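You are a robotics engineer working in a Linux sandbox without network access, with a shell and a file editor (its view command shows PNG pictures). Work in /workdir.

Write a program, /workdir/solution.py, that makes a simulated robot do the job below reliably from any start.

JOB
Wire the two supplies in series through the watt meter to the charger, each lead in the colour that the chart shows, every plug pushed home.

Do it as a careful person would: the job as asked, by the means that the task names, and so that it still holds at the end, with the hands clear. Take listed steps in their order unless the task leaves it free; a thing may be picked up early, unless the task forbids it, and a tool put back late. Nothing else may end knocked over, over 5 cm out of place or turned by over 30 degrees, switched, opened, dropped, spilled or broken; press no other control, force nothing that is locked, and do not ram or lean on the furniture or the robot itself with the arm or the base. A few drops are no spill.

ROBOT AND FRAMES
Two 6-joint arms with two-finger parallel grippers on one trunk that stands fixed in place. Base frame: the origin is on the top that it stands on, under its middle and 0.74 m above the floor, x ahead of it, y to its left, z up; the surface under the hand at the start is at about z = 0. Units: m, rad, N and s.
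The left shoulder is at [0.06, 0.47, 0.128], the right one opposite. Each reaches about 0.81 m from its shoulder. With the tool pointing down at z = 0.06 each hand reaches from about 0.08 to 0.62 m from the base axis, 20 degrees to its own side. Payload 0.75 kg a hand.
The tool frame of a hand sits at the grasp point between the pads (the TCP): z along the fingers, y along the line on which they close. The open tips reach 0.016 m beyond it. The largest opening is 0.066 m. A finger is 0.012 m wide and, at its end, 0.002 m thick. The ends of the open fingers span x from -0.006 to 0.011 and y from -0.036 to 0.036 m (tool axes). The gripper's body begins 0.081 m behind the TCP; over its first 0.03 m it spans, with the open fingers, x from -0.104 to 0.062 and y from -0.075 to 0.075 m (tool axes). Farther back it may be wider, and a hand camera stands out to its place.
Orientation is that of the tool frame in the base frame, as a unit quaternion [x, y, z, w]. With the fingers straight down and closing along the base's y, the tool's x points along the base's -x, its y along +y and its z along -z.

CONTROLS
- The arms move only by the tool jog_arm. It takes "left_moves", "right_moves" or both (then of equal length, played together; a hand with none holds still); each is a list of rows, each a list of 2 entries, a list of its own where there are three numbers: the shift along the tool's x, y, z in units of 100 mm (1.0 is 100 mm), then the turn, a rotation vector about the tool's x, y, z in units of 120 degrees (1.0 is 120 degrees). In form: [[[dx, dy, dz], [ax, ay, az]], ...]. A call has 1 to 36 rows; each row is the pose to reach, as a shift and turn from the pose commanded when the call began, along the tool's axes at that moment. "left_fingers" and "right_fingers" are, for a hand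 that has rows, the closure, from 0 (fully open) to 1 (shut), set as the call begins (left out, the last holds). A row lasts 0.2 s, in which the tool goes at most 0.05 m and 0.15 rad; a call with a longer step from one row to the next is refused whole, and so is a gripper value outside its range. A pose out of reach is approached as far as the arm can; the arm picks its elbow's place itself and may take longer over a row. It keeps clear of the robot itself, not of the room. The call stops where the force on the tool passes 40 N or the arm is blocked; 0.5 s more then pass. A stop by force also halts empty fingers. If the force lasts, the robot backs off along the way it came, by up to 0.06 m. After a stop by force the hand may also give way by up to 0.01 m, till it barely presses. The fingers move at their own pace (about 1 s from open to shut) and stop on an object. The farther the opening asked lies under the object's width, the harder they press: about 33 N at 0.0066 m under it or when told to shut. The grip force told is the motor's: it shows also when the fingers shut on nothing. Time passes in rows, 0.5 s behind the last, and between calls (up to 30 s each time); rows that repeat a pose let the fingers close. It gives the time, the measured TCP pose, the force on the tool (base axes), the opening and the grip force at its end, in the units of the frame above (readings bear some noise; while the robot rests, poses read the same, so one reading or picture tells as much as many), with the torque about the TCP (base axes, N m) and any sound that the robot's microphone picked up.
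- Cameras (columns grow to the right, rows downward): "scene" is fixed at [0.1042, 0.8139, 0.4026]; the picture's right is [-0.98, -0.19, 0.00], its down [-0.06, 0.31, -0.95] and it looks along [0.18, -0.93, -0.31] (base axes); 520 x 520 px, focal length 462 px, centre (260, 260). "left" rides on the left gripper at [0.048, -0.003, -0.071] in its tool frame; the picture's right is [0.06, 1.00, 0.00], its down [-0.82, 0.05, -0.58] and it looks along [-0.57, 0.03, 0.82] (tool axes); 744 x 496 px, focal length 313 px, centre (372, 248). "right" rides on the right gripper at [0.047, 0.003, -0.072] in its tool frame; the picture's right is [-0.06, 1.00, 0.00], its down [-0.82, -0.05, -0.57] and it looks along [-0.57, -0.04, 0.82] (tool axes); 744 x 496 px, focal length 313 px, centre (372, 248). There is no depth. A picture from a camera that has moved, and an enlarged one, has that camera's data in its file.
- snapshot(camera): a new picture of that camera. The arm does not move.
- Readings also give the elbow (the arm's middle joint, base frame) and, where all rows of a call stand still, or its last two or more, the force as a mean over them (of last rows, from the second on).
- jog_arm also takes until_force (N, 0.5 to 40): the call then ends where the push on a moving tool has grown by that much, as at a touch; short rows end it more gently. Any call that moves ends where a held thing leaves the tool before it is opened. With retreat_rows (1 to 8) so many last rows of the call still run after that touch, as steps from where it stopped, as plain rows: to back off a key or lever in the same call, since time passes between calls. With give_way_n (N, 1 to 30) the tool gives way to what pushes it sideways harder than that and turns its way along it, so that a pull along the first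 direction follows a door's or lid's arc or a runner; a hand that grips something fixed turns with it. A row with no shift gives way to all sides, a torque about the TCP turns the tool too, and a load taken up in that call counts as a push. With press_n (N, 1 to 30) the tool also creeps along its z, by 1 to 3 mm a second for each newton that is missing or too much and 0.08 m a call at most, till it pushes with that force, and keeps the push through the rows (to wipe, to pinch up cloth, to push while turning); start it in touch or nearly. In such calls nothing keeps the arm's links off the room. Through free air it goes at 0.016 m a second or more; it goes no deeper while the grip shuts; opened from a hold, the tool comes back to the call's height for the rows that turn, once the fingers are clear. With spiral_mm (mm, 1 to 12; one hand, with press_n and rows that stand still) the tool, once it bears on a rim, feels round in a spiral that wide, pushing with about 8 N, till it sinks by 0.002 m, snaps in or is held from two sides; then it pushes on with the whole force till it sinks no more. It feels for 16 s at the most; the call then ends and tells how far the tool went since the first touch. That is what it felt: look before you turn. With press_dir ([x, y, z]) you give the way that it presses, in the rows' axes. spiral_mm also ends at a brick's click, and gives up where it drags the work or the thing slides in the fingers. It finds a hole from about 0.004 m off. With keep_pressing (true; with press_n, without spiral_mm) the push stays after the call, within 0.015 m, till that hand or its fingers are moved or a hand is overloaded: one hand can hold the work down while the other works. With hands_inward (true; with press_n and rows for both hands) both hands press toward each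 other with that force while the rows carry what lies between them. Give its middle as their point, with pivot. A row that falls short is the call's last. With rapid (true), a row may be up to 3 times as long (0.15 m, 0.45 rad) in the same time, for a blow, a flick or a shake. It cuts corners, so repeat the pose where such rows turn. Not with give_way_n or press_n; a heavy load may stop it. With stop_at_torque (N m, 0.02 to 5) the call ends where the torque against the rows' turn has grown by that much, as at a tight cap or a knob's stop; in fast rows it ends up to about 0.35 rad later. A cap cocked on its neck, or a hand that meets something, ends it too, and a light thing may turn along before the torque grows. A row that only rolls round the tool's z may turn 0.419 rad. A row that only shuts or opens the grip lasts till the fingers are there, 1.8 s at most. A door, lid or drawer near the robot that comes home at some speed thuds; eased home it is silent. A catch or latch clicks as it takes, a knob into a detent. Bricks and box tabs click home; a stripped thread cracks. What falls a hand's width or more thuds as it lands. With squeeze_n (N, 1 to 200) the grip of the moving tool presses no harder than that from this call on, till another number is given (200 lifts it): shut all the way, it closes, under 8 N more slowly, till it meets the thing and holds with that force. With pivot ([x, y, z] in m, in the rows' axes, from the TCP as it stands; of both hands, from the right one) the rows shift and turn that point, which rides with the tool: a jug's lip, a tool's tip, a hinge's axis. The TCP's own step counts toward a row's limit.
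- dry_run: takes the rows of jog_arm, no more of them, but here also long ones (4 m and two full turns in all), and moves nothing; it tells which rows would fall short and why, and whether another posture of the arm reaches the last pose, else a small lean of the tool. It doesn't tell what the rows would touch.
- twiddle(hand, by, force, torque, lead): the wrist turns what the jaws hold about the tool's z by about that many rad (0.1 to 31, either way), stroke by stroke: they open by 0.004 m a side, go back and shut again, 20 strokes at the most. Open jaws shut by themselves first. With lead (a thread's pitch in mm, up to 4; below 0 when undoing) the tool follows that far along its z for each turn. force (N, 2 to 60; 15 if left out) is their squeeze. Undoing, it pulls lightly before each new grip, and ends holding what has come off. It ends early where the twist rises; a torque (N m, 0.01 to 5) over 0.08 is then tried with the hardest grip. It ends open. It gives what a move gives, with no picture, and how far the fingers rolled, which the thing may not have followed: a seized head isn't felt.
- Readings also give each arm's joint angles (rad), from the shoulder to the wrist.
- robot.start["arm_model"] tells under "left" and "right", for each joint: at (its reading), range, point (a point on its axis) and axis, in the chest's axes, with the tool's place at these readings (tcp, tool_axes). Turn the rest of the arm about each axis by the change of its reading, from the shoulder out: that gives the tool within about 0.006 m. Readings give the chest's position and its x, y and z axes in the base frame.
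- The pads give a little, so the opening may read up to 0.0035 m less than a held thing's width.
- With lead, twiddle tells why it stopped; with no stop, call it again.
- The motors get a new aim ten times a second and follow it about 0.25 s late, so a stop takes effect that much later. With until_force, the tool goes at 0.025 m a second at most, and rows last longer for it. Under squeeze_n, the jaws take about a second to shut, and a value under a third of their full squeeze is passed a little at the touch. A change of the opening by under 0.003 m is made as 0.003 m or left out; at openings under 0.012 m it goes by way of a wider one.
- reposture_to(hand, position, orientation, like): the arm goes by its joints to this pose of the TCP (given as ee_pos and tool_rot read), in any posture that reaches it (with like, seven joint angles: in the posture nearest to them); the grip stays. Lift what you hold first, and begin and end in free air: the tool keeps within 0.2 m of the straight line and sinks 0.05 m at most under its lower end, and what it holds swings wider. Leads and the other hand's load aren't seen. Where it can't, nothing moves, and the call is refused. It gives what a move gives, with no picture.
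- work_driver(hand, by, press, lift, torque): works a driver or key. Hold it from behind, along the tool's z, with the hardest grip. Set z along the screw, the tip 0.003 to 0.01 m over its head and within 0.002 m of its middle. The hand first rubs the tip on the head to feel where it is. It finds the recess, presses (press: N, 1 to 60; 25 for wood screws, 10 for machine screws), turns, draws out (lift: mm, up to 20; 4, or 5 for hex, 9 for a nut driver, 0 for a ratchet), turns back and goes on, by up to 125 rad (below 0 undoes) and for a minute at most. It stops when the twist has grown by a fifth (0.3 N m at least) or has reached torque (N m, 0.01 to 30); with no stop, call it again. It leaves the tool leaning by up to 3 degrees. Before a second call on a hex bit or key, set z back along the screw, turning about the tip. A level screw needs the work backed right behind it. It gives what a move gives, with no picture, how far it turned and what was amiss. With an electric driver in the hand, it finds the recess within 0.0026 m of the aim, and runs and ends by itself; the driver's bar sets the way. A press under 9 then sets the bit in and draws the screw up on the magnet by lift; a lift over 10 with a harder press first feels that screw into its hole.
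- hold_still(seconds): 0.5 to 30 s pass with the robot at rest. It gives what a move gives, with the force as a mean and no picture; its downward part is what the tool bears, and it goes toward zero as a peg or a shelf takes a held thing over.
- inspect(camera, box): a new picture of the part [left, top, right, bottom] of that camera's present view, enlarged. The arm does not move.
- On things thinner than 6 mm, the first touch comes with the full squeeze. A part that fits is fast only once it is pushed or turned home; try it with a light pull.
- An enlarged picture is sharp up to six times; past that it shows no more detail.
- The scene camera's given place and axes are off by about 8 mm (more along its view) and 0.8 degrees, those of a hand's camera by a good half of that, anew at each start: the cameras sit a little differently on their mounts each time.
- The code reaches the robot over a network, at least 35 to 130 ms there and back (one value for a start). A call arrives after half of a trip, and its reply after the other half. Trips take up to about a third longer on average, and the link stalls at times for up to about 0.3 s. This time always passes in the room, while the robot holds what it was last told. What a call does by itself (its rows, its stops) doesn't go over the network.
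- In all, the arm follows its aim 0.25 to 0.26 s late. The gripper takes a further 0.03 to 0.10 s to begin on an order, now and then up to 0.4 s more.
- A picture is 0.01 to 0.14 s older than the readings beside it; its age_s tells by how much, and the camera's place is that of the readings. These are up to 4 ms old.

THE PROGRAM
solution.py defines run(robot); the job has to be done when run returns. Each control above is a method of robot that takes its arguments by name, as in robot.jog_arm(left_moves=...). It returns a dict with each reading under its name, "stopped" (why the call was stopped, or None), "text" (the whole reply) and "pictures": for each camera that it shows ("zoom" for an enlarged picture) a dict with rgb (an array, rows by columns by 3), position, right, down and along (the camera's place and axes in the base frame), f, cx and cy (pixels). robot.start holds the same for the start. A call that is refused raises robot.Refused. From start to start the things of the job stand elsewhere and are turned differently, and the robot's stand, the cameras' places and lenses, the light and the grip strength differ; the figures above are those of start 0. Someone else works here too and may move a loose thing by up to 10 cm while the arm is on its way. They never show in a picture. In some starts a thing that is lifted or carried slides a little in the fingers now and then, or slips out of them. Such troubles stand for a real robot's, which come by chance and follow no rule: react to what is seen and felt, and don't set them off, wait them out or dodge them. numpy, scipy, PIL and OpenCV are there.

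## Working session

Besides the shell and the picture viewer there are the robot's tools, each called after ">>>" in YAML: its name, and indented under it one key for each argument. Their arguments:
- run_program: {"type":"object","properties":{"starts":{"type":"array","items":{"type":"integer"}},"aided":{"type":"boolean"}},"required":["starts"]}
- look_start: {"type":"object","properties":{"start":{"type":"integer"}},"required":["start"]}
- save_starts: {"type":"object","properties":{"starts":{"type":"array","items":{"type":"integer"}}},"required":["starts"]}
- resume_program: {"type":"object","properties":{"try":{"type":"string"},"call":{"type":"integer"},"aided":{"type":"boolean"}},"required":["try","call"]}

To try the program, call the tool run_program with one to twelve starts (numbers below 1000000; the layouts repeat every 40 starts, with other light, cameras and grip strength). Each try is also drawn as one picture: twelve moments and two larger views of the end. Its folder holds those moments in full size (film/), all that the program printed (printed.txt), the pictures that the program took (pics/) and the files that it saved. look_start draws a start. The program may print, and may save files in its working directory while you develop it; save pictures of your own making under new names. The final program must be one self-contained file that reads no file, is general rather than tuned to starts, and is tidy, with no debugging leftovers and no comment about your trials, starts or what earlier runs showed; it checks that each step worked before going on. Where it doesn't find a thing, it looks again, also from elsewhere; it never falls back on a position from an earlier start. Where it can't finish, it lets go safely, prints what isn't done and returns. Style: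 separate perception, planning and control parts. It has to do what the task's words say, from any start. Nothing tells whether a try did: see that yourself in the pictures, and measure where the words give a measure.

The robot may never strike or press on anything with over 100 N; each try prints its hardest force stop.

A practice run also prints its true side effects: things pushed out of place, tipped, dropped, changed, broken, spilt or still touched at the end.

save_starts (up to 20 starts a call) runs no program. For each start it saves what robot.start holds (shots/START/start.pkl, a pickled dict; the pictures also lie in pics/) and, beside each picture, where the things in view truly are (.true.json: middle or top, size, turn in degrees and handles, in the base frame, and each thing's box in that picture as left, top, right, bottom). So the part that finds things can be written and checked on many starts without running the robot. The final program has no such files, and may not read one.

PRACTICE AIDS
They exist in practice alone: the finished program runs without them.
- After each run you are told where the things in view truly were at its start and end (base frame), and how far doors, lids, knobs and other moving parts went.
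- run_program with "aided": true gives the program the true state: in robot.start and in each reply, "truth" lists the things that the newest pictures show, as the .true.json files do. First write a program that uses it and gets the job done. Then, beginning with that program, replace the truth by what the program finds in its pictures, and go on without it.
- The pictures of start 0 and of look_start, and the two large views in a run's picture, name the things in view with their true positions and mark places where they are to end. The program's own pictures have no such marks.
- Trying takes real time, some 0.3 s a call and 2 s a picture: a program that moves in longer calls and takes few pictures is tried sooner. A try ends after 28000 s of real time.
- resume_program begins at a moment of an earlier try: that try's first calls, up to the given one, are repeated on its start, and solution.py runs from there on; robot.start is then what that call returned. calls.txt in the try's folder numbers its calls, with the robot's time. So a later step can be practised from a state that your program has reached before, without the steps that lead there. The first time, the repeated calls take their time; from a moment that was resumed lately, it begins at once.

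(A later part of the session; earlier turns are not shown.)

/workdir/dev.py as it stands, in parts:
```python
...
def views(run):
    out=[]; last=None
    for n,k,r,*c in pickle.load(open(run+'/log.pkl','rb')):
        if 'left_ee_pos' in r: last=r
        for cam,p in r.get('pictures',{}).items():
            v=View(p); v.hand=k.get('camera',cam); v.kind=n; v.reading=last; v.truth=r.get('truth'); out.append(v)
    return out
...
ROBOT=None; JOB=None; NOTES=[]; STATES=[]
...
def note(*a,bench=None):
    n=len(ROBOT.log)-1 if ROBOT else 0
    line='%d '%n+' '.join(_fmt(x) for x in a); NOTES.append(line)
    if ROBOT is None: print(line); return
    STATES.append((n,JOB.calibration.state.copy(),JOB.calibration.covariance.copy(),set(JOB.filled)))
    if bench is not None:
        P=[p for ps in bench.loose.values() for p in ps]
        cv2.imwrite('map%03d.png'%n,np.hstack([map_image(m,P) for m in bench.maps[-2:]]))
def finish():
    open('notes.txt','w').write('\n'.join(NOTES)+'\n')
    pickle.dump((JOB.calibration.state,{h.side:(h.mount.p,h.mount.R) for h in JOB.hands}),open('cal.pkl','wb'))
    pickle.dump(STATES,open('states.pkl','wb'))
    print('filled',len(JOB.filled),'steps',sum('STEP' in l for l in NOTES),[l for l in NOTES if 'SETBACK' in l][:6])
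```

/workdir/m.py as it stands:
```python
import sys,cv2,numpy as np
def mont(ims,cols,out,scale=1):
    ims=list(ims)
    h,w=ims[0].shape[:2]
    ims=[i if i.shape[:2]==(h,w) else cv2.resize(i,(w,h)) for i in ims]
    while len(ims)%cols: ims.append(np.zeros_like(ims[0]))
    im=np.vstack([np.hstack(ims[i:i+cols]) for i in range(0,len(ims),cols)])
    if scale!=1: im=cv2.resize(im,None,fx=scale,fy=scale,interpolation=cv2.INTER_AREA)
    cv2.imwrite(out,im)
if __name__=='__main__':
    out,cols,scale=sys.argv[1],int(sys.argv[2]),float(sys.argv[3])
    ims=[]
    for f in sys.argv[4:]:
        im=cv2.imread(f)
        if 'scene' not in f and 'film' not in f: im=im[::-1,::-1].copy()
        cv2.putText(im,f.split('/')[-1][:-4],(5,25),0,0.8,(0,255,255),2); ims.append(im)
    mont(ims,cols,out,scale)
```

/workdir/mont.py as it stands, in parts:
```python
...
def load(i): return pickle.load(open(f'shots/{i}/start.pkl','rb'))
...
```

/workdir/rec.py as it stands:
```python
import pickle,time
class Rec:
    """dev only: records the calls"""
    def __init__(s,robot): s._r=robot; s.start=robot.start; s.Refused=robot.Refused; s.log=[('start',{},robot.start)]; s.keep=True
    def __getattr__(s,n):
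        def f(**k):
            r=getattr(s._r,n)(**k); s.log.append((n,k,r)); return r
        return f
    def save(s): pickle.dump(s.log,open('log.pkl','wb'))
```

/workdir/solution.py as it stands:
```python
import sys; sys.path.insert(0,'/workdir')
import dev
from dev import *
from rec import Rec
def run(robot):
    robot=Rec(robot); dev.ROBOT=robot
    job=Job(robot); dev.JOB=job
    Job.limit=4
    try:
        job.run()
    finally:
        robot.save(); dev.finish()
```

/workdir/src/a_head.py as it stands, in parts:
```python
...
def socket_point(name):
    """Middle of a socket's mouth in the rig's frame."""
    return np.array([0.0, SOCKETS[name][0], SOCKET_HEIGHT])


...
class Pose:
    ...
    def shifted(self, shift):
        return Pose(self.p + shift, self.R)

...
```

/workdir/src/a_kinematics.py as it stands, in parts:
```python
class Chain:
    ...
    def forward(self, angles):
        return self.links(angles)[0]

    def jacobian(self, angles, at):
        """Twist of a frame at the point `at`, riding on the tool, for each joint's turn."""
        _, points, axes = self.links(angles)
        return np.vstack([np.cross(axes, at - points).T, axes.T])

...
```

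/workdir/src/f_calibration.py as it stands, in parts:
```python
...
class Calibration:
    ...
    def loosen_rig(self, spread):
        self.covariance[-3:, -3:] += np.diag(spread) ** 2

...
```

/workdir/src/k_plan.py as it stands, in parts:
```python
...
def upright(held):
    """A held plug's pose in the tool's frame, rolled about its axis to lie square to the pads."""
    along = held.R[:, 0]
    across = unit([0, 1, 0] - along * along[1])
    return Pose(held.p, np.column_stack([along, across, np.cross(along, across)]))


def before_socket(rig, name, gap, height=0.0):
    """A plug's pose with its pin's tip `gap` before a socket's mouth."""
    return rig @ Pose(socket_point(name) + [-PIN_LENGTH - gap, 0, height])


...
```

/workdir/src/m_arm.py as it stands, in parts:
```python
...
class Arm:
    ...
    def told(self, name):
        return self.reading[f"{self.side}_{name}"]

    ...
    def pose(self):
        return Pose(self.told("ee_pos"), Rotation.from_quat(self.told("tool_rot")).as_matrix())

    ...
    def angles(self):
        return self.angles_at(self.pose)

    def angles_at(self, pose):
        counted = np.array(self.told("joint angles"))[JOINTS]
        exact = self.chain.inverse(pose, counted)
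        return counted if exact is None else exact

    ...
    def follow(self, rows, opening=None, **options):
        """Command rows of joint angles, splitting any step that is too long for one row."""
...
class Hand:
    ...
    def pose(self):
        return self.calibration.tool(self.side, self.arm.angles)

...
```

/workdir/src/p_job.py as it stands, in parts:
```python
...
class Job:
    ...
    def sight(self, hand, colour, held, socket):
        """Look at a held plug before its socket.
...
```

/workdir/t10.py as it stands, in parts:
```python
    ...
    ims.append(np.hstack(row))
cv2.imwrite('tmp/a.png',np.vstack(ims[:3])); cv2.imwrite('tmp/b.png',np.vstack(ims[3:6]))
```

>>> run_program:
  starts: [42,43,67]
  aided: true

```text
start 42: the program ran to its end; ended at 254 s after 135 calls; force stops 0; side effects: none; picture: runs/014_start42/film.png
truly, at the start (base frame, m): yellow lead middle [0.19, 0.106, 0.003]; yellow banana plug middle [0.276, 0.17, 0.007], turned -71.0 degrees; yellow banana plug middle [0.295, 0.112, 0.007], turned -68.0 degrees; black lead middle [0.144, 0.242, 0.003]; black banana plug middle [0.24, 0.289, 0.007], turned -81.0 degrees; black banana plug middle [0.25, 0.228, 0.007], turned -81.0 degrees; red lead middle [0.151, -0.08, 0.003]; red banana plug middle [0.254, -0.055, 0.007], turned -93.0 degrees; red banana plug middle [0.251, -0.117, 0.007], turned -93.0 degrees; black lead middle [0.192, 0.026, 0.004]; black banana plug middle [0.294, 0.054, 0.007], turned -90.0 degrees; black banana plug middle [0.293, 0.004, 0.007], turned -85.0 degrees; red lead middle [0.193, -0.268, 0.003]; red banana plug middle [0.281, -0.209, 0.007], turned -73.0 degrees; red banana plug middle [0.299, -0.268,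 0.007], turned -73.0 degrees; charging rig middle [0.457, 0.046, 0.043], turned -88.0 degrees
truly, at the end (base frame, m): yellow lead middle [0.19, 0.106, 0.003]; yellow banana plug middle [0.276, 0.17, 0.007], turned -71.0 degrees; yellow banana plug middle [0.295, 0.112, 0.007], turned -68.0 degrees; black lead middle [0.271, 0.207, 0.026]; black banana plug middle [0.358, 0.308, 0.042], turned -88.0 degrees; black banana plug middle [0.362, 0.11, 0.042], turned -89.0 degrees; red lead middle [0.151, -0.08, 0.003]; red banana plug middle [0.254, -0.055, 0.007], turned -93.0 degrees; red banana plug middle [0.251, -0.117, 0.007], turned -93.0 degrees; black lead middle [0.266, -0.046, 0.025]; black banana plug middle [0.363, 0.018, 0.042], turned -90.0 degrees; black banana plug middle [0.366, -0.107, 0.042], turned -89.0 degrees; red lead middle [0.193, -0.268, 0.003]; red banana plug middle [0.281, -0.209, 0.007], turned -73.0 degrees; red banana plug middle [0.299, -0.268, 0.007], turned -73.0 degrees
filled 4 steps 4 []

start 43: the program ran to its end; ended at 345 s after 135 calls; force stops 0; side effects: none; picture: runs/014_start43/film.png
truly, at the start (base frame, m): yellow lead middle [0.153, 0.125, 0.005]; yellow banana plug middle [0.253, 0.156, 0.007], turned -88.0 degrees; yellow banana plug middle [0.256, 0.108, 0.007], turned -85.0 degrees; black lead middle [0.169, 0.205, 0.003]; black banana plug middle [0.236, 0.288, 0.007], turned -56.0 degrees; black banana plug middle [0.27, 0.237, 0.007], turned -56.0 degrees; red lead middle [0.181, -0.096, 0.003]; red banana plug middle [0.275, -0.048, 0.007], turned -80.0 degrees; red banana plug middle [0.286, -0.109, 0.007], turned -80.0 degrees; black lead middle [0.191, -0.001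, 0.003]; black banana plug middle [0.276, 0.064, 0.007], turned -69.0 degrees; black banana plug middle [0.298, 0.006, 0.007], turned -69.0 degrees; red lead middle [0.153, -0.208, 0.003]; red banana plug middle [0.257, -0.188, 0.007], turned -96.0 degrees; charging rig middle [0.455, 0.077, 0.043], turned -92.0 degrees; wiring chart middle [0.613, 0.02, 0.162], turned -90.0 degrees
truly, at the end (base frame, m): yellow lead middle [0.29, 0.319, 0.03]; yellow banana plug middle [0.367, 0.304, 0.042], turned -92.0 degrees; yellow banana plug middle [0.365, 0.249, 0.042], turned -93.0 degrees; black lead middle [0.274, 0.247, 0.036]; black banana plug middle [0.369, 0.343, 0.042], turned -92.0 degrees; black banana plug middle [0.361, 0.145, 0.042], turned -93.0 degrees; red lead middle [0.181, -0.096, 0.003]; red banana plug middle [0.275, -0.048, 0.007], turned -80.0 degrees; red banana plug middle [0.286, -0.109, 0.007], turned -80.0 degrees; black lead middle [0.191, -0.001, 0.003]; black banana plug middle [0.276, 0.064, 0.007], turned -69.0 degrees; black banana plug middle [0.298, 0.006, 0.007], turned -69.0 degrees; red lead middle [0.153, -0.208, 0.003]; red banana plug middle [0.257, -0.188, 0.007], turned -96.0 degrees; red banana plug middle [0.251, -0.25, 0.007], turned -96.0 degrees
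filled 4 steps 4 []

start 67: the program ran to its end; ended at 243 s after 118 calls; force stops 1, the hardest at 44 N; side effects: none; picture: runs/014_start67/film.png
truly, at the start (base frame, m): yellow lead middle [0.133, 0.119, 0.003]; yellow banana plug middle [0.235, 0.147, 0.007], turned -91.0 degrees; yellow banana plug middle [0.234, 0.085, 0.007], turned -91.0 degrees; black lead middle [0.17, 0.268, 0.003]; black banana plug middle [0.26, 0.325, 0.007], turned -75.0 degrees; black banana plug middle [0.276, 0.265, 0.007], turned -75.0 degrees; red lead middle [0.17, -0.112, 0.003]; red banana plug middle [0.273, -0.085, 0.007], turned -92.0 degrees; red banana plug middle [0.271, -0.147, 0.007], turned -92.0 degrees; black lead middle [0.212, 0.015, 0.003]; black banana plug middle [0.316, 0.035, 0.007], turned -96.0 degrees; black banana plug middle [0.31, -0.026, 0.007], turned -96.0 degrees; red lead middle [0.14, -0.277, 0.003]; red banana plug middle [0.214, -0.2, 0.007], turned -61.0 degrees; red banana plug middle [0.244, -0.255, 0.007], turned -61.0 degrees; charging rig middle [0.459, 0.057, 0.043], turned -91.0 degrees
truly, at the end (base frame, m): yellow lead middle [0.137, 0.128, 0.003]; yellow banana plug middle [0.236, 0.15, 0.007], turned -90.0 degrees; yellow banana plug middle [0.236, 0.134, 0.007], turned -76.0 degrees; black lead middle [0.287, 0.23, 0.02]; black banana plug middle [0.376, 0.326, 0.041], turned -92.0 degrees; black banana plug middle [0.373, 0.128, 0.042], turned -94.0 degrees; red lead middle [0.17, -0.112, 0.003]; red banana plug middle [0.273, -0.085, 0.007], turned -92.0 degrees; red banana plug middle [0.271, -0.147, 0.007], turned -92.0 degrees; black lead middle [0.203, 0.245, 0.008]; black banana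 plug middle [0.335, 0.292, 0.008], turned -85.0 degrees; black banana plug middle [0.214, 0.104, 0.009], turned -164.0 degrees; red lead middle [0.14, -0.277, 0.003]; red banana plug middle [0.214, -0.2, 0.007], turned -61.0 degrees; red banana plug middle [0.244, -0.255, 0.007], turned -61.0 degrees
filled 1 steps 4 ['80 SETBACK the plug is no longer in the hand', '104 SETBACK the left arm was stopped', '114 SETBACK the plug is not where it was']
```

```bash
cd /workdir; cat runs/014_start67/notes.txt | cut -c1-170; echo; sed -n '12,50p' runs/014_start42/notes.txt | cut -c1-170
```

```text
7 left mount 4 [0.3 2.2 3.0]
11 panel [4.3 0.8 -1.6 -0.1 -0.1 0.2] [0.60 0.90 0.90 0.90 0.90 0.90 1.00 0.90 0.90 0.90]
13 panel [-2.2 0.5 -3.7 0.5 -0.5 0.2] [0.40 1.00 0.20 0.60 1.00 0.80 1.00 0.40]
15 panel [-0.30 -0.70 -0.70 0.10 -0.60 0.20] [0.90 0.80 0.40 0.90 0.80 0.50 1.00 0.40]
22 right mount 4 [-2.9 -3.5 -1.6]
24 panel [17.0 3.2 5.6 -1.2 1.5 2.0] [0.90 0.90 0.90 0.90 0.90 0.80 0.90 1.00]
26 panel [4.7 1.0 5.6 -0.0 1.2 -0.0] [0.50 1.00 0.90 0.90 1.00 0.90 0.90 0.90]
28 panel [-0.10 0.30 0.70 -0.10 0.40 -0.00] [0.70 0.60 1.00 0.30 0.40]
30 panel [-1.30 -0.50 0.20 -0.20 0.40 -0.00] [0.30 0.20 0.60]
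35 bench 0 {'b': [(0.97), (0.96), (0.94), (0.94)], 'r': [(1.33), (1.32), (1.31), (1.3)], 'y': [(1.28), (1.27)]}
35 cable costs black {(0, 1): 14.8, (0, 2): 15.4, (0, 3): 2.3, (1, 2): 2.4, (1, 3): 14.2, (2, 3): 14.8}
35 cable costs red {(0, 1): 2.4, (0, 2): 13.2, (0, 3): 13.9, (1, 2): 12.9, (1, 3): 13.4, (2, 3): 2.1}
35 STEP left black [278.5 262.5] 13 meter in - cost 1.03 [18, 15, 0, 0, 28]
37 close fits [[0.95, 0.67, 0.95], [0.95, 0.67, 0.95], [0.07, 0.0, 0.0], [0.11, 0.36, 0.0]]
37 plug at [-2.7 1.7 -1.9] [-0.1 -0.7 1.7]
38 miss [0.8 -3.8 1.0]
39 close fits [[0.92, 1.0, 0.96]]
39 plug at [-2.5 1.4 -1.3] [-0.0 -0.5 1.6]
40 miss [-1.39 0.25 0.10]
41 opening 0.0119
44 in hand [0.59, 0.53, 0.71]
44 panel [0.50 -0.00 -0.20 -0.00 -0.10 0.10] [0.50]
44 tip [-29.2 2.8 29.1] axis [0.21 -1.25] held [-13.0 0.3 17.0] -15.69
46 in hand [0.68, 0.94, 0.75]
46 panel [0.30 0.00 0.00 0.00 0.10 0.10] [0.90]
46 tip [-4.0 -0.7 1.0] axis [-0.12 0.17] held [-13.0 0.3 17.1] -15.52
48 in hand [0.66, 1.0, 0.81]
48 panel [0.40 0.20 0.10 0.00 0.10 0.00] [0.90]
48 tip [-5.6 1.1 -0.1] axis [-0.09 -0.14] held [-13.1 0.2 17.2] -15.48
49 press 10 False stopped in row 10 (left hand): it sank and bears again, or is held from two sides; the commanded pose is now the measured one [1.0 -1.0 3.0]
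50 in hand [0.61, 0.44, 0.36]
50 panel None None
50 tip [12.1 0.2 -0.2] axis [-0.2 1.6] held [-13.5 0.3 17.3] -12.95
51 press 15 False None [-18.0 10.0 -9.0]
52 in hand [0.56, 0.29, 0.24]
52 panel None None
52 tip [13.3 -0.2 -2.1] axis [-0.0 -3.7] held [-12.4 0.6 16.5] -14.81
53 press 20 True stopped in row 10 (left hand): it sank and bears again, or is held from two sides; the commanded pose is now the measured one [-1.0 3.0 -2.0]
54 in hand [0.54, 0.47, 0.02]
54 panel None None
54 tip [16.6 -0.7 8.3] axis [-2.0 14.4] held [-13.1 0.2 11.2] 3.43
61 bench 0 {'b': [(0.97), (0.93), (0.89)], 'r': [(1.33), (1.32), (1.31), (1.3)], 'y': [(1.28), (1.27)]}
61 cable costs black {(0, 1): 13.0, (0, 2): 13.6, (0, 3): 2.9, (1, 2): 2.3, (1, 3): 14.4, (2, 3): 15.0}
61 STEP left black [269.5 302.5] 63 supply 1 - cost 1.87 [12, 15, 0, 0, 28]
63 close fits [[0.91, 0.67, 0.96], [0.91, 0.67, 0.96]]
63 plug at [-3.8 -0.2 -1.6] [0.5 -0.7 -2.0]
64 miss [0.8 -3.1 -0.7]
65 close fits [[0.97, 1.0, 0.98]]
65 plug at [-3.3 -0.0 -1.7] [0.7 -0.4 -2.0]
66 miss [-0.86 -0.71 0.02]
67 opening 0.012
70 in hand [0.7, 0.82, 0.62]
70 panel [1.30 -0.60 -0.90 -0.10 -0.10 -0.00] [0.70]
70 tip [-32.8 -2.0 36.5] axis [0.3 16.7] held [-6.7 0.2 15.4] 2.615
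72 in hand [0.73, 0.88, 0.82]
72 panel [-1.20 -0.70 -0.30 -0.10 -0.20 0.30] [0.90]
72 tip [-4.6 -1.4 -1.0] axis [0.01 0.97] held [-6.7 0.3 15.4] 3.442
74 in hand [0.76, 0.94, 0.77]
74 panel [-0.80 -0.30 -0.10 -0.00 -0.20 0.10] [0.80]
74 tip [-5.0 1.2 0.3] axis [0.01 0.00] held [-6.7 0.3 15.4] 3.301
75 press 10 False stopped in row 10 (left hand): it sank and bears again, or is held from two sides; the commanded pose is now the measured one [-6.0 2.0 -4.0]
76 in hand [0.85, 0.35, 0.65]
76 panel None None
76 tip [15.4 2.4 -4.3] axis [-0.8 -7.0] held [-6.9 0.3 17.8] -1.417
77 press 15 False stopped in row 10 (left hand): it sank and bears again, or is held from two sides; the commanded pose is now the measured one [-0.00 0.00 1.00]
78 in hand [0.68, 1.0, 0.63]
78 panel None None
78 tip [26.5 5.1 -2.3] axis [-2.1 -4.0] held [-10.5 0.2 18.7] 9.254
79 press 20 False stopped in row 10 (left hand): the held thing left the tool; the commanded pose is now the measured one [-1.00 0.00 0.00]
80 in hand [0.56, 0.0, 0.04]
80 SETBACK the plug is no longer in the hand
87 bench 0 {'b': [(0.97), (0.97), (0.62)], 'r': [(1.33), (1.32), (1.31), (1.31)], 'y': [(1.28), (1.26)]}
87 cable costs black {(0, 1): 13.0, (0, 2): 13.6, (0, 3): 12.9, (1, 2): 2.2, (1, 3): 12.3, (2, 3): 11.9}
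87 STEP left black [291.5 37.5] -167 supply 1 - cost 0.54 [12, 0, 0, 0, 28]
90 close fits [None, [0.95, 0.68, 0.94], [0.77, 0.74, 0.06]]
90 plug at [23.7 -3.3 0.1] [-0.1 -0.6 160.2]
91 miss [3.4 1.3 -0.8]
92 close fits [[0.88, 1.0, 1.0]]
92 plug at [22.9 -1.8 -0.5] [-0.1 -0.8 160.3]
93 miss [1.7 0.3 0.2]
94 opening 0.0119
97 in hand [0.53, 0.59, 0.79]
97 panel None None
97 tip [-31.2 -0.5 36.5] axis [0.12 0.31] held [-4.8 0.3 11.3] -0.3404
99 in hand [0.36, 0.59, 0.82]
99 panel None None
99 tip [-9.7 -5.0 2.6] axis [-0.63 -1.46] held [-3.6 0.3 9.7] -1.655
101 in hand [0.33, 0.44, 0.68]
101 panel None None
101 tip [-11.5 -3.0 2.7] axis [-0.9 -2.3] held [-1.7 0.3 7.1] -3.236
103 in hand [0.27, 0.47, 0.75]
103 panel None None
103 tip [-12.6 -2.8 3.4] axis [-0.24 -1.08] held [-1.0 0.4 6.1] -3.856
104 SETBACK the left arm was stopped
111 bench 0 {'b': [(0.97), (0.8), (0.63)], 'r': [(1.33), (1.32), (1.31), (1.3)], 'y': [(1.19), (1.09)]}
111 cable costs black {(0, 1): 5.7, (0, 2): 13.3, (0, 3): 13.8, (1, 2): 3.1, (1, 3): 12.2, (2, 3): 13.8}
111 STEP left black [277.5 290.5] -163 supply 1 - cost 0.46 [18, 0, 0, 0, 28]
114 close fits [None, [0.17, 0.05, 0.1], None, [0.04, 0.0, 0.07]]
114 SETBACK the plug is not where it was
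118 filled 1

35 cable costs red {(0, 1): 2.3, (0, 2): 13.1, (0, 3): 13.7, (1, 2): 13.7, (1, 3): 14.3, (2, 3): 2.3}
35 STEP left black [251.0 224.5] 6 meter in - cost 0.62 [18, 15, 0, 0, 28]
37 close fits [[0.9, 0.33, 1.0], [0.9, 0.33, 1.0], None, [0.13, 0.35, 0.0]]
37 plug at [-1.4 3.3 -1.7] [-0.1 -0.9 3.2]
38 miss [0.59 -0.18 0.49]
39 close fits [[1.0, 1.0, 0.92]]
39 plug at [-0.7 3.0 -1.1] [-0.0 -0.8 3.2]
40 miss [-0.89 -0.27 0.96]
41 opening 0.0117
44 in hand [0.63, 0.47, 0.53]
44 panel [0.30 0.10 -0.70 0.00 0.10 0.10] [0.60]
44 tip [-31.6 0.3 31.0] axis [0.34 -1.06] held [-12.9 0.4 16.7] -14.93
46 in hand [0.71, 1.0, 0.79]
46 panel [0.10 0.20 0.10 0.00 0.20 0.10] [0.90]
46 tip [-5.2 -0.6 -1.1] axis [-0.44 -0.20] held [-13.0 0.3 16.9] -14.77
48 in hand [0.65, 0.94, 0.82]
48 panel [-0.20 0.20 0.00 0.00 0.10 0.00] [0.80]
48 tip [-5.7 1.0 -0.1] axis [-0.07 -0.20] held [-13.0 0.3 17.0] -14.95
49 press 10 False stopped in row 10 (left hand): it sank and bears again, or is held from two sides; the commanded pose is now the measured one [1.00 -1.00 -1.00]
50 in hand [0.64, 0.44, 0.33]
50 panel None None
50 tip [13.2 -0.0 -0.5] axis [-0.27 -0.16] held [-13.4 0.4 17.5] -13.96
51 press 15 True stopped in row 10 (left hand): it sank and bears again, or is held from two sides; the commanded pose is now the measured one [1.00 -1.00 1.00]
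52 in hand [0.57, 0.47, 0.0]
52 panel None None
52 tip [18.8 0.2 -1.0] axis [-0.11 1.03] held [-13.6 0.7 16.9] -10.62
59 bench 0 {'b': [(1.0), (0.98), (0.96)], 'r': [(1.28), (1.27), (1.26), (1.26)], 'y': [(1.29), (1.28)]}
59 cable costs black {(0, 1): 13.2, (0, 2): 12.9, (0, 3): 3.0, (1, 2): 2.3, (1, 3): 14.5, (2, 3): 6.0}
59 STEP left black [251.0 272.0] 65 supply 1 - cost 1.61 [24, 15, 0, 0, 28]
61 close fits [[0.96, 0.94, 1.0], [0.97, 1.0, 1.0]]
61 plug at [-1.8 3.1 -2.0] [-0.40 -0.31 -0.46]
62 miss [-1.6 -0.4 -0.7]
63 close fits [[1.0, 1.0, 1.0]]
63 plug at [-1.3 3.5 -1.5] [-0.09 -0.46 -0.40]
64 miss [-0.14 -1.03 0.51]
65 opening 0.0117
68 in hand [0.62, 0.29, 0.74]
68 panel [0.30 -0.30 -1.50 -0.00 -0.10 -0.00] [0.50]
68 tip [-32.5 1.4 31.3] axis [0.87 -1.06] held [-18.3 0.4 18.2] -15.09
```

View /workdir/runs/014_start67/film.png

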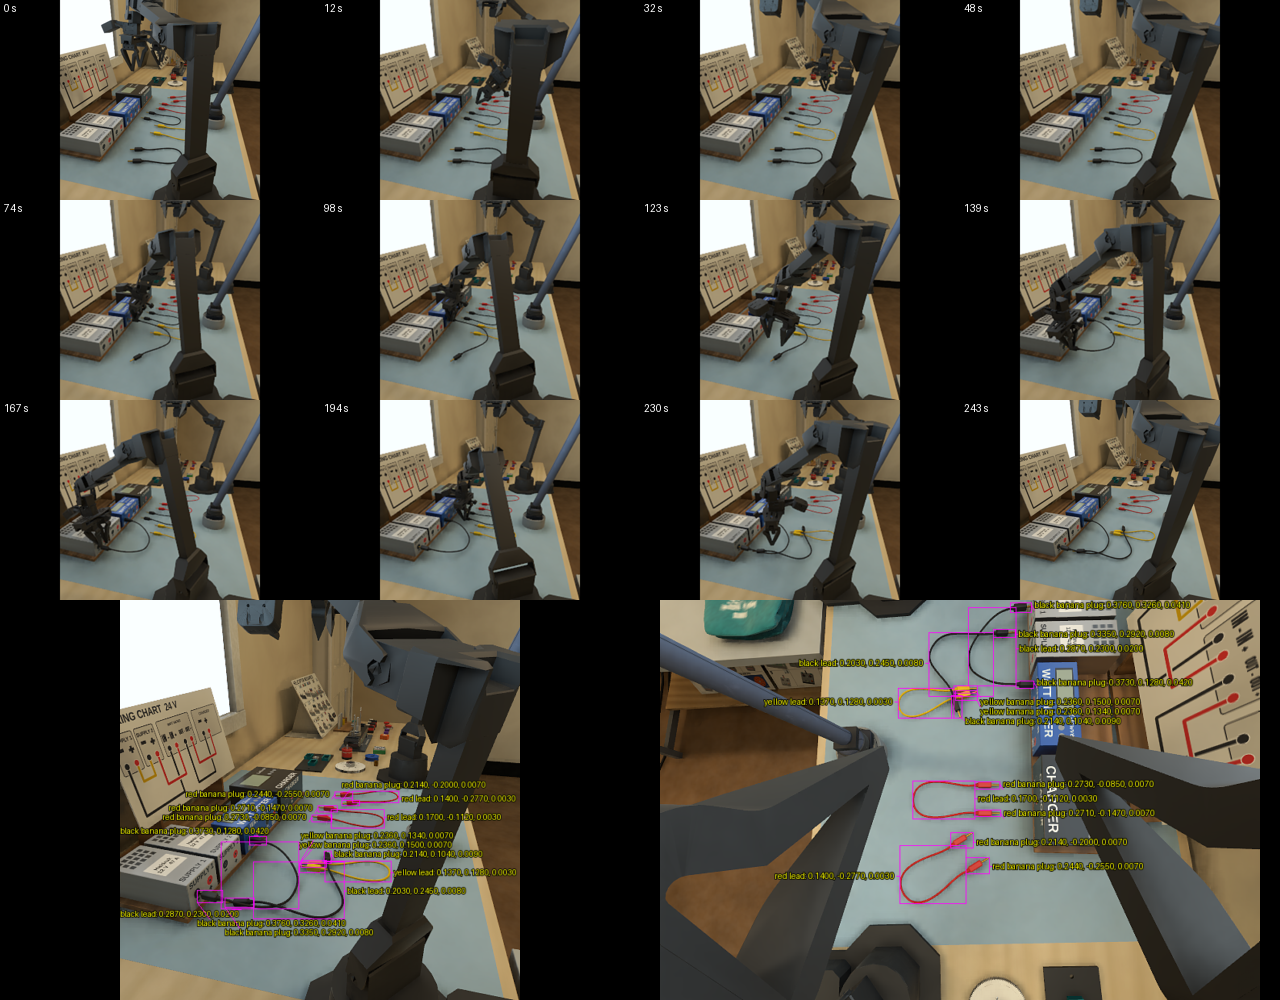

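```bash
cd /workdir; cat > sh.py <<'E'
"""python3 sh.py run cols scale n1 n2 ... : montage of the pictures taken at these calls (upright)"""
from dev import *
run=glob.glob('runs/'+sys.argv[1])[0]; L=pickle.load(open(run+'/log.pkl','rb')); ims=[]
for n in map(int,sys.argv[4:]):
    p=list(L[n][2]['pictures'].values())[0]; im=np.ascontiguousarray(p['rgb'][::-1,::-1,2::-1]); cv2.putText(im,str(n),(5,30),0,1,(0,255,255),2); ims.append(im)
mont(ims,int(sys.argv[2]),'tmp/a.png',float(sys.argv[3]))
E
python3 sh.py 014_start67 4 0.55 44 48 50 52 54 70 74 76 78 80 63 65; python3 - <<'E'
import pickle,numpy as np
L=pickle.load(open('/workdir/runs/014_start67/log.pkl','rb'))
for n in (47,49,51,53,73,75,77,79):
    r=L[n][2]; print(n,r['time_s'],np.round(np.array(r['left_ee_pos'])*1000,1),r.get('heard'),r['left_opening'],r['left_grip_force'],'|',[l for l in r['text'].split('\n') if not l.startswith(('left_','right_','chest','time','truth'))][:4])
E
```

```text
47 75.9 [332.1 131.9  54.7] None 0.0119 26.8 | ["left joints allow a turn about the tool's z of: [4.189, -1.92]"]
49 79.9 [349.3 129.9  54.8] None 0.0119 27.0 | ["left joints allow a turn about the tool's z of: [4.014, -1.92]", 'the left tool went since the first touch: [0.0057, -0.0001, 0.0003]', 'stopped in row 10 (left hand): it sank and bears again, or is held from two sides; the commanded pose is now the measured one']
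51 97.7 [352.4 128.6  55.4] None 0.012 26.8 | ["left joints allow a turn about the tool's z of: [4.014, -2.094]", 'the left tool went since the first touch: [0.0031, -0.0001, -0.0002]']
53 108.3 [356.6 129.1  55.4] snap 0.012 27.3 | ["left joints allow a turn about the tool's z of: [4.014, -2.094]", 'the left tool went since the first touch: [0.0044, 0.0, -0.0002]', 'heard: snap', 'stopped in row 10 (left hand): it sank and bears again, or is held from two sides; the commanded pose is now the measured one']
73 138.8 [347.1 323.5  60.6] None 0.0119 26.4 | ["left joints allow a turn about the tool's z of: [3.316, -2.618]"]
75 148.4 [368.  323.8  60.9] None 0.0119 26.9 | ["left joints allow a turn about the tool's z of: [3.316, -2.618]", 'the left tool went since the first touch: [0.0073, 0.002, 0.0016]', 'stopped in row 10 (left hand): it sank and bears again, or is held from two sides; the commanded pose is now the measured one']
77 158.4 [378.6 325.5  65.7] None 0.0119 26.7 | ["left joints allow a turn about the tool's z of: [3.316, -2.618]", 'the left tool went since the first touch: [0.0104, 0.0026, 0.0036]', 'stopped in row 10 (left hand): it sank and bears again, or is held from two sides; the commanded pose is now the measured one']
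79 165.2 [379.1 321.5  68.7] None 0.0 21.8 | ["left joints allow a turn about the tool's z of: [3.316, -2.618]", 'the left tool went since the first touch: [0.0013, -0.0044, 0.0029]', 'stopped in row 10 (left hand): the held thing left the tool; the commanded pose is now the measured one']
```

View /workdir/tmp/a.png

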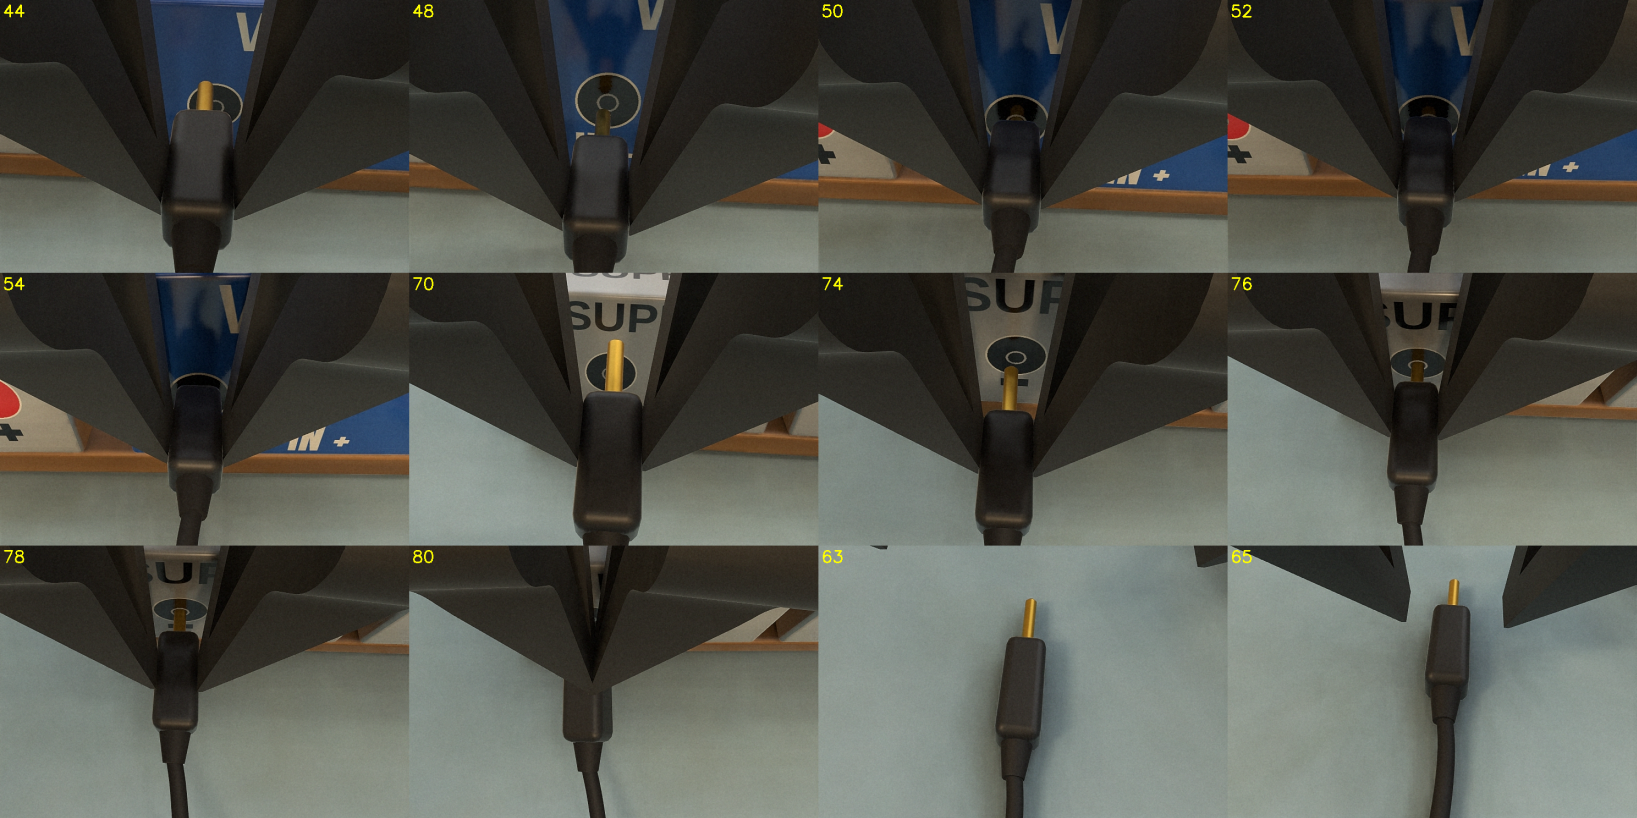

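```bash
cd /workdir
grep -h -E "press|STEP" runs/014_start4[23]/notes.txt | cut -c1-60
cat > exp1.py <<'E'
import sys; sys.path.insert(0,'/workdir')
import dev
from dev import *
from rec import Rec
def ramp(self,hand,colour,held,socket):
    arm=hand.arm; R=self.rig.R; ax=R[:,0]
    p0=hand.pose; q0=arm.angles
    tr0=None
    def truth():
        r=dev.ROBOT.snapshot(camera='scene'); t=[t for t in r['truth'] if 'rig' in t['name']]
        S=self.rig(socket_point(socket)); pl=min([np.array(t['centre']) for t in r['truth'] if 'plug' in t['name']],key=lambda c:np.linalg.norm(c-S))
        return (np.round(np.array(t[0]['centre'][:2])*1000),t[0]['yaw']) if t else None,np.round(pl*1000)
    for F in [0,0,0,0]+list(range(3,40,3)):
        d=(hand.pose.p-p0.p)@ax
        goal=self.calibration.angles(hand.side,p0.shifted(ax*(d+(0.004 if F==0 else 0.001))),q0)
        J=arm.chain.jacobian(goal,arm.chain.forward(goal)(held.p))
        ways=np.sign(goal-q0); droop,band=arm.lag.T
        q=goal+droop+band*ways+J[:3].T@(ax*F)/JOINT_STIFFNESS
        q1=arm.angles_at(arm.command)
        arm.follow([(q+q1)/2]+[q]*5)
        r=arm.reading
        note('ramp',F,(hand.pose.p-p0.p)@R*1000,'f',np.array(arm.told('wrist_force')),r.get('heard'),r['stopped'],*(truth() if F%6==0 and F>0 else ()))
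        if r.get('heard') or r['stopped'] or (hand.pose.p-p0.p)@ax>0.036: break
    goal=arm.angles; arm.follow([goal+arm.lag[:,0]]*3)
    note('after',(hand.pose.p-p0.p)@R*1000,*truth())
    self.calibration.loosen_rig([3 * MM, 1 * MM, 1 * DEG])
    self.sight(hand,colour,held,socket)
    self.filled.add(socket)
def plug_in(self, hand, colour, held, socket):
    hand.go(before_socket(self.rig, socket, 0.03, CARRY_HEIGHT - SOCKET_HEIGHT) @ upright(held).inverse, speed=0.02)
    held, seen = self.sight(hand, colour, held, socket)
    offset = np.zeros(3)
    for attempt in range(4):
        hand.go(*(before_socket(self.rig, socket, gap).shifted(offset) @ upright(held).inverse for gap in (0.014, 0.005)),speed=0.008)
        held, seen = self.sight(hand, colour, held, socket)
        if np.linalg.norm(seen(PIN_TIP)[1:]) < (1.2 + 0.3 * attempt) * MM: break
        offset -= 0.5 * self.rig.R @ (seen(PIN_TIP) * [0, 1, 1])
    ramp(self,hand,colour,held,socket)
Job.plug_in=plug_in
def run(robot):
    robot=Rec(robot); dev.ROBOT=robot
    job=Job(robot); dev.JOB=job
    Job.limit=2
    try:
        job.run()
    finally:
        robot.save(); dev.finish()
E
cp solution.py sol_dev.py; cp exp1.py solution.py
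```

```text
35 STEP left black [251.0 224.5] 6 meter in - cost 0.62 [18,
49 press 10 False stopped in row 10 (left hand): it sank and
51 press 15 True stopped in row 10 (left hand): it sank and 
59 STEP left black [251.0 272.0] 65 supply 1 - cost 1.61 [24
73 press 10 False stopped in row 10 (left hand): it sank and
75 press 15 False None [-18.0 10.0 4.0]
77 press 20 True stopped in row 10 (left hand): it sank and 
85 STEP right black [297.5 7.5] 5 charger - cost 1.07 [18, 1
101 press 10 False stopped in row 10 (right hand): it sank a
103 press 15 True stopped in row 10 (right hand): it sank an
111 STEP left black [305.5 48.5] 48 meter out - cost 0.78 [1
129 press 10 False stopped in row 10 (left hand): it sank an
131 press 15 True stopped in row 10 (left hand): it sank and
35 STEP left yellow [252.5 106.0] 7 supply 2 - cost 0.81 [18
49 press 10 False None [-18.0 7.0 -5.0]
51 press 15 True stopped in row 10 (left hand): it sank and 
59 STEP left yellow [270.5 174.0] -62 supply 1 + cost 1.34 [
73 press 10 False stopped in row 10 (left hand): it sank and
75 press 15 False None [-18.0 13.0 -6.0]
77 press 20 True stopped in row 10 (left hand): it sank and 
85 STEP left black [265.5 232.5] 32 meter in - cost 1.00 [18
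99 press 10 False stopped in row 10 (left hand): it sank and
101 press 15 False None [-8.0 -2.0 2.0]
103 press 20 False None [-19.0 12.0 -11.0]
105 press 25 True stopped in row 10 (left hand): it sank and
113 STEP left black [239.5 284.0] 62 supply 1 - cost 1.54 [1
127 press 10 False stopped in row 10 (left hand): it sank an
129 press 15 False None [-13.0 0.0 -2.0]
131 press 20 True stopped in row 10 (left hand): it sank and
```

>>> run_program:
  starts: [67,42,49,53]
  aided: true

```text
start 67: the program ran to its end; ended at 162 s after 111 calls; force stops 1, the hardest at 40 N; side effects: none; picture: runs/015_start67/film.png
truly, at the start (base frame, m): yellow lead middle [0.133, 0.119, 0.003]; yellow banana plug middle [0.235, 0.147, 0.007], turned -91.0 degrees; yellow banana plug middle [0.234, 0.085, 0.007], turned -91.0 degrees; black lead middle [0.17, 0.268, 0.003]; black banana plug middle [0.26, 0.325, 0.007], turned -75.0 degrees; black banana plug middle [0.276, 0.265, 0.007], turned -75.0 degrees; red lead middle [0.17, -0.112, 0.003]; red banana plug middle [0.273, -0.085, 0.007], turned -92.0 degrees; red banana plug middle [0.271, -0.147, 0.007], turned -92.0 degrees; black lead middle [0.212, 0.015, 0.003]; black banana plug middle [0.316, 0.035, 0.007], turned -96.0 degrees; black banana plug middle [0.31, -0.026, 0.007], turned -96.0 degrees; red lead middle [0.14, -0.277, 0.003]; red banana plug middle [0.214, -0.2, 0.007], turned -61.0 degrees; red banana plug middle [0.244, -0.255, 0.007], turned -61.0 degrees; charging rig middle [0.459, 0.057, 0.043], turned -91.0 degrees
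truly, at the end (base frame, m): yellow lead middle [0.133, 0.119, 0.003]; yellow banana plug middle [0.235, 0.147, 0.007], turned -91.0 degrees; yellow banana plug middle [0.234, 0.085, 0.007], turned -91.0 degrees; black lead middle [0.292, 0.232, 0.027]; black banana plug middle [0.388, 0.326, 0.042], turned -93.0 degrees; black banana plug middle [0.377, 0.128, 0.042], turned -94.0 degrees; red lead middle [0.17, -0.112, 0.003]; red banana plug middle [0.273, -0.085, 0.007], turned -92.0 degrees; red banana plug middle [0.271, -0.147, 0.007], turned -92.0 degrees; black lead middle [0.212, 0.015, 0.003]; black banana plug middle [0.316, 0.035, 0.007], turned -96.0 degrees; black banana plug middle [0.31, -0.026, 0.007], turned -96.0 degrees; red lead middle [0.14, -0.277, 0.003]; red banana plug middle [0.214, -0.2, 0.007], turned -61.0 degrees; red banana plug middle [0.244, -0.255, 0.007], turned -61.0 degrees
filled 2 steps 2 []

start 42: the program ran to its end; ended at 158 s after 110 calls; force stops 1, the hardest at 40 N; side effects: none; picture: runs/015_start42/film.png
truly, at the start (base frame, m): yellow lead middle [0.19, 0.106, 0.003]; yellow banana plug middle [0.276, 0.17, 0.007], turned -71.0 degrees; yellow banana plug middle [0.295, 0.112, 0.007], turned -68.0 degrees; black lead middle [0.144, 0.242, 0.003]; black banana plug middle [0.24, 0.289, 0.007], turned -81.0 degrees; black banana plug middle [0.25, 0.228, 0.007], turned -81.0 degrees; red lead middle [0.151, -0.08, 0.003]; red banana plug middle [0.254, -0.055, 0.007], turned -93.0 degrees; red banana plug middle [0.251, -0.117, 0.007], turned -93.0 degrees; black lead middle [0.192, 0.026, 0.004]; black banana plug middle [0.294, 0.054, 0.007], turned -90.0 degrees; black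 banana plug middle [0.293, 0.004, 0.007], turned -85.0 degrees; red lead middle [0.193, -0.268, 0.003]; red banana plug middle [0.281, -0.209, 0.007], turned -73.0 degrees; red banana plug middle [0.299, -0.268, 0.007], turned -73.0 degrees; charging rig middle [0.457, 0.046, 0.043], turned -88.0 degrees
truly, at the end (base frame, m): yellow lead middle [0.19, 0.106, 0.003]; yellow banana plug middle [0.276, 0.17, 0.007], turned -71.0 degrees; yellow banana plug middle [0.295, 0.112, 0.007], turned -68.0 degrees; black lead middle [0.263, 0.202, 0.027]; black banana plug middle [0.348, 0.305, 0.042], turned -88.0 degrees; black banana plug middle [0.357, 0.107, 0.042], turned -88.0 degrees; red lead middle [0.151, -0.08, 0.003]; red banana plug middle [0.254, -0.055, 0.007], turned -93.0 degrees; red banana plug middle [0.251, -0.117, 0.007], turned -93.0 degrees; black lead middle [0.192, 0.026, 0.004]; black banana plug middle [0.294, 0.054, 0.007], turned -90.0 degrees; black banana plug middle [0.293, 0.004, 0.007], turned -85.0 degrees; red lead middle [0.193, -0.268, 0.003]; red banana plug middle [0.281, -0.209, 0.007], turned -73.0 degrees; red banana plug middle [0.299, -0.268, 0.007], turned -73.0 degrees
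filled 2 steps 2 []

start 49: the program ran to its end; ended at 156 s after 107 calls; force stops 0; side effects: none; picture: runs/015_start49/film.png
truly, at the start (base frame, m): yellow lead middle [0.19, 0.097, 0.005]; yellow banana plug middle [0.283, 0.145, 0.007], turned -82.0 degrees; yellow banana plug middle [0.296, 0.088, 0.007], turned -78.0 degrees; black lead middle [0.189, 0.261, 0.003]; black banana plug middle [0.295, 0.266, 0.007], turned -104.0 degrees; black banana plug middle [0.28, 0.206, 0.007], turned -104.0 degrees; red lead middle [0.2, -0.14, 0.003]; red banana plug middle [0.301, -0.107, 0.007], turned -89.0 degrees; red banana plug middle [0.303, -0.169, 0.007], turned -89.0 degrees; black lead middle [0.207, 0.046, 0.003]; black banana plug middle [0.313, 0.038, 0.007], turned -111.0 degrees; black banana plug middle [0.29, -0.02, 0.007], turned -112.0 degrees; red lead middle [0.196, -0.262, 0.003]; red banana plug middle [0.299, -0.238, 0.007], turned -94.0 degrees; red banana plug middle [0.296, -0.299, 0.007], turned -94.0 degrees; charging rig middle [0.46, 0.034, 0.043], turned -90.0 degrees
truly, at the end (base frame, m): yellow lead middle [0.3, 0.28, 0.027]; yellow banana plug middle [0.363, 0.257, 0.042], turned -90.0 degrees; yellow banana plug middle [0.361, 0.202, 0.042], turned -91.0 degrees; black lead middle [0.191, 0.263, 0.003]; black banana plug middle [0.295, 0.266, 0.007], turned -104.0 degrees; black banana plug middle [0.286, 0.215, 0.007], turned -103.0 degrees; red lead middle [0.2, -0.14, 0.003]; red banana plug middle [0.301, -0.107, 0.007], turned -89.0 degrees; red banana plug middle [0.303, -0.169, 0.007], turned -89.0 degrees; black lead middle [0.207, 0.046, 0.003]; black banana plug middle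 [0.313, 0.038, 0.007], turned -111.0 degrees; black banana plug middle [0.29, -0.02, 0.007], turned -112.0 degrees; red lead middle [0.196, -0.262, 0.003]; red banana plug middle [0.299, -0.238, 0.007], turned -94.0 degrees; red banana plug middle [0.296, -0.299, 0.007], turned -94.0 degrees
filled 2 steps 2 []

start 53: the program ran to its end; ended at 159 s after 110 calls; force stops 0; side effects: none; picture: runs/015_start53/film.png
truly, at the start (base frame, m): yellow lead middle [0.159, 0.104, 0.005]; yellow banana plug middle [0.242, 0.172, 0.007], turned -66.0 degrees; yellow banana plug middle [0.264, 0.114, 0.007], turned -69.0 degrees; black lead middle [0.155, 0.237, 0.003]; black banana plug middle [0.229, 0.313, 0.007], turned -61.0 degrees; black banana plug middle [0.259, 0.259, 0.007], turned -61.0 degrees; red lead middle [0.165, -0.095, 0.003]; red banana plug middle [0.26, -0.047, 0.007], turned -80.0 degrees; red banana plug middle [0.271, -0.108, 0.007], turned -80.0 degrees; black lead middle [0.209, 0.053, 0.003]; black banana plug middle [0.315, 0.059, 0.007], turned -104.0 degrees; black banana plug middle [0.301, -0.002, 0.007], turned -102.0 degrees; red lead middle [0.146, -0.26, 0.003]; red banana plug middle [0.243, -0.215, 0.007], turned -82.0 degrees; red banana plug middle [0.251, -0.276, 0.007], turned -82.0 degrees; charging rig middle [0.452, 0.021, 0.043], turned -89.0 degrees
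truly, at the end (base frame, m): yellow lead middle [0.159, 0.104, 0.005]; yellow banana plug middle [0.242, 0.172, 0.007], turned -66.0 degrees; yellow banana plug middle [0.264, 0.114, 0.007], turned -69.0 degrees; black lead middle [0.262, 0.182, 0.028]; black banana plug middle [0.351, 0.282, 0.042], turned -89.0 degrees; black banana plug middle [0.353, 0.084, 0.042], turned -89.0 degrees; red lead middle [0.165, -0.095, 0.003]; red banana plug middle [0.26, -0.047, 0.007], turned -80.0 degrees; red banana plug middle [0.271, -0.108, 0.007], turned -80.0 degrees; black lead middle [0.209, 0.053, 0.003]; black banana plug middle [0.315, 0.059, 0.007], turned -104.0 degrees; black banana plug middle [0.301, -0.002, 0.007], turned -102.0 degrees; red lead middle [0.146, -0.26, 0.003]; red banana plug middle [0.243, -0.215, 0.007], turned -82.0 degrees; red banana plug middle [0.251, -0.276, 0.007], turned -82.0 degrees
filled 2 steps 2 []
```

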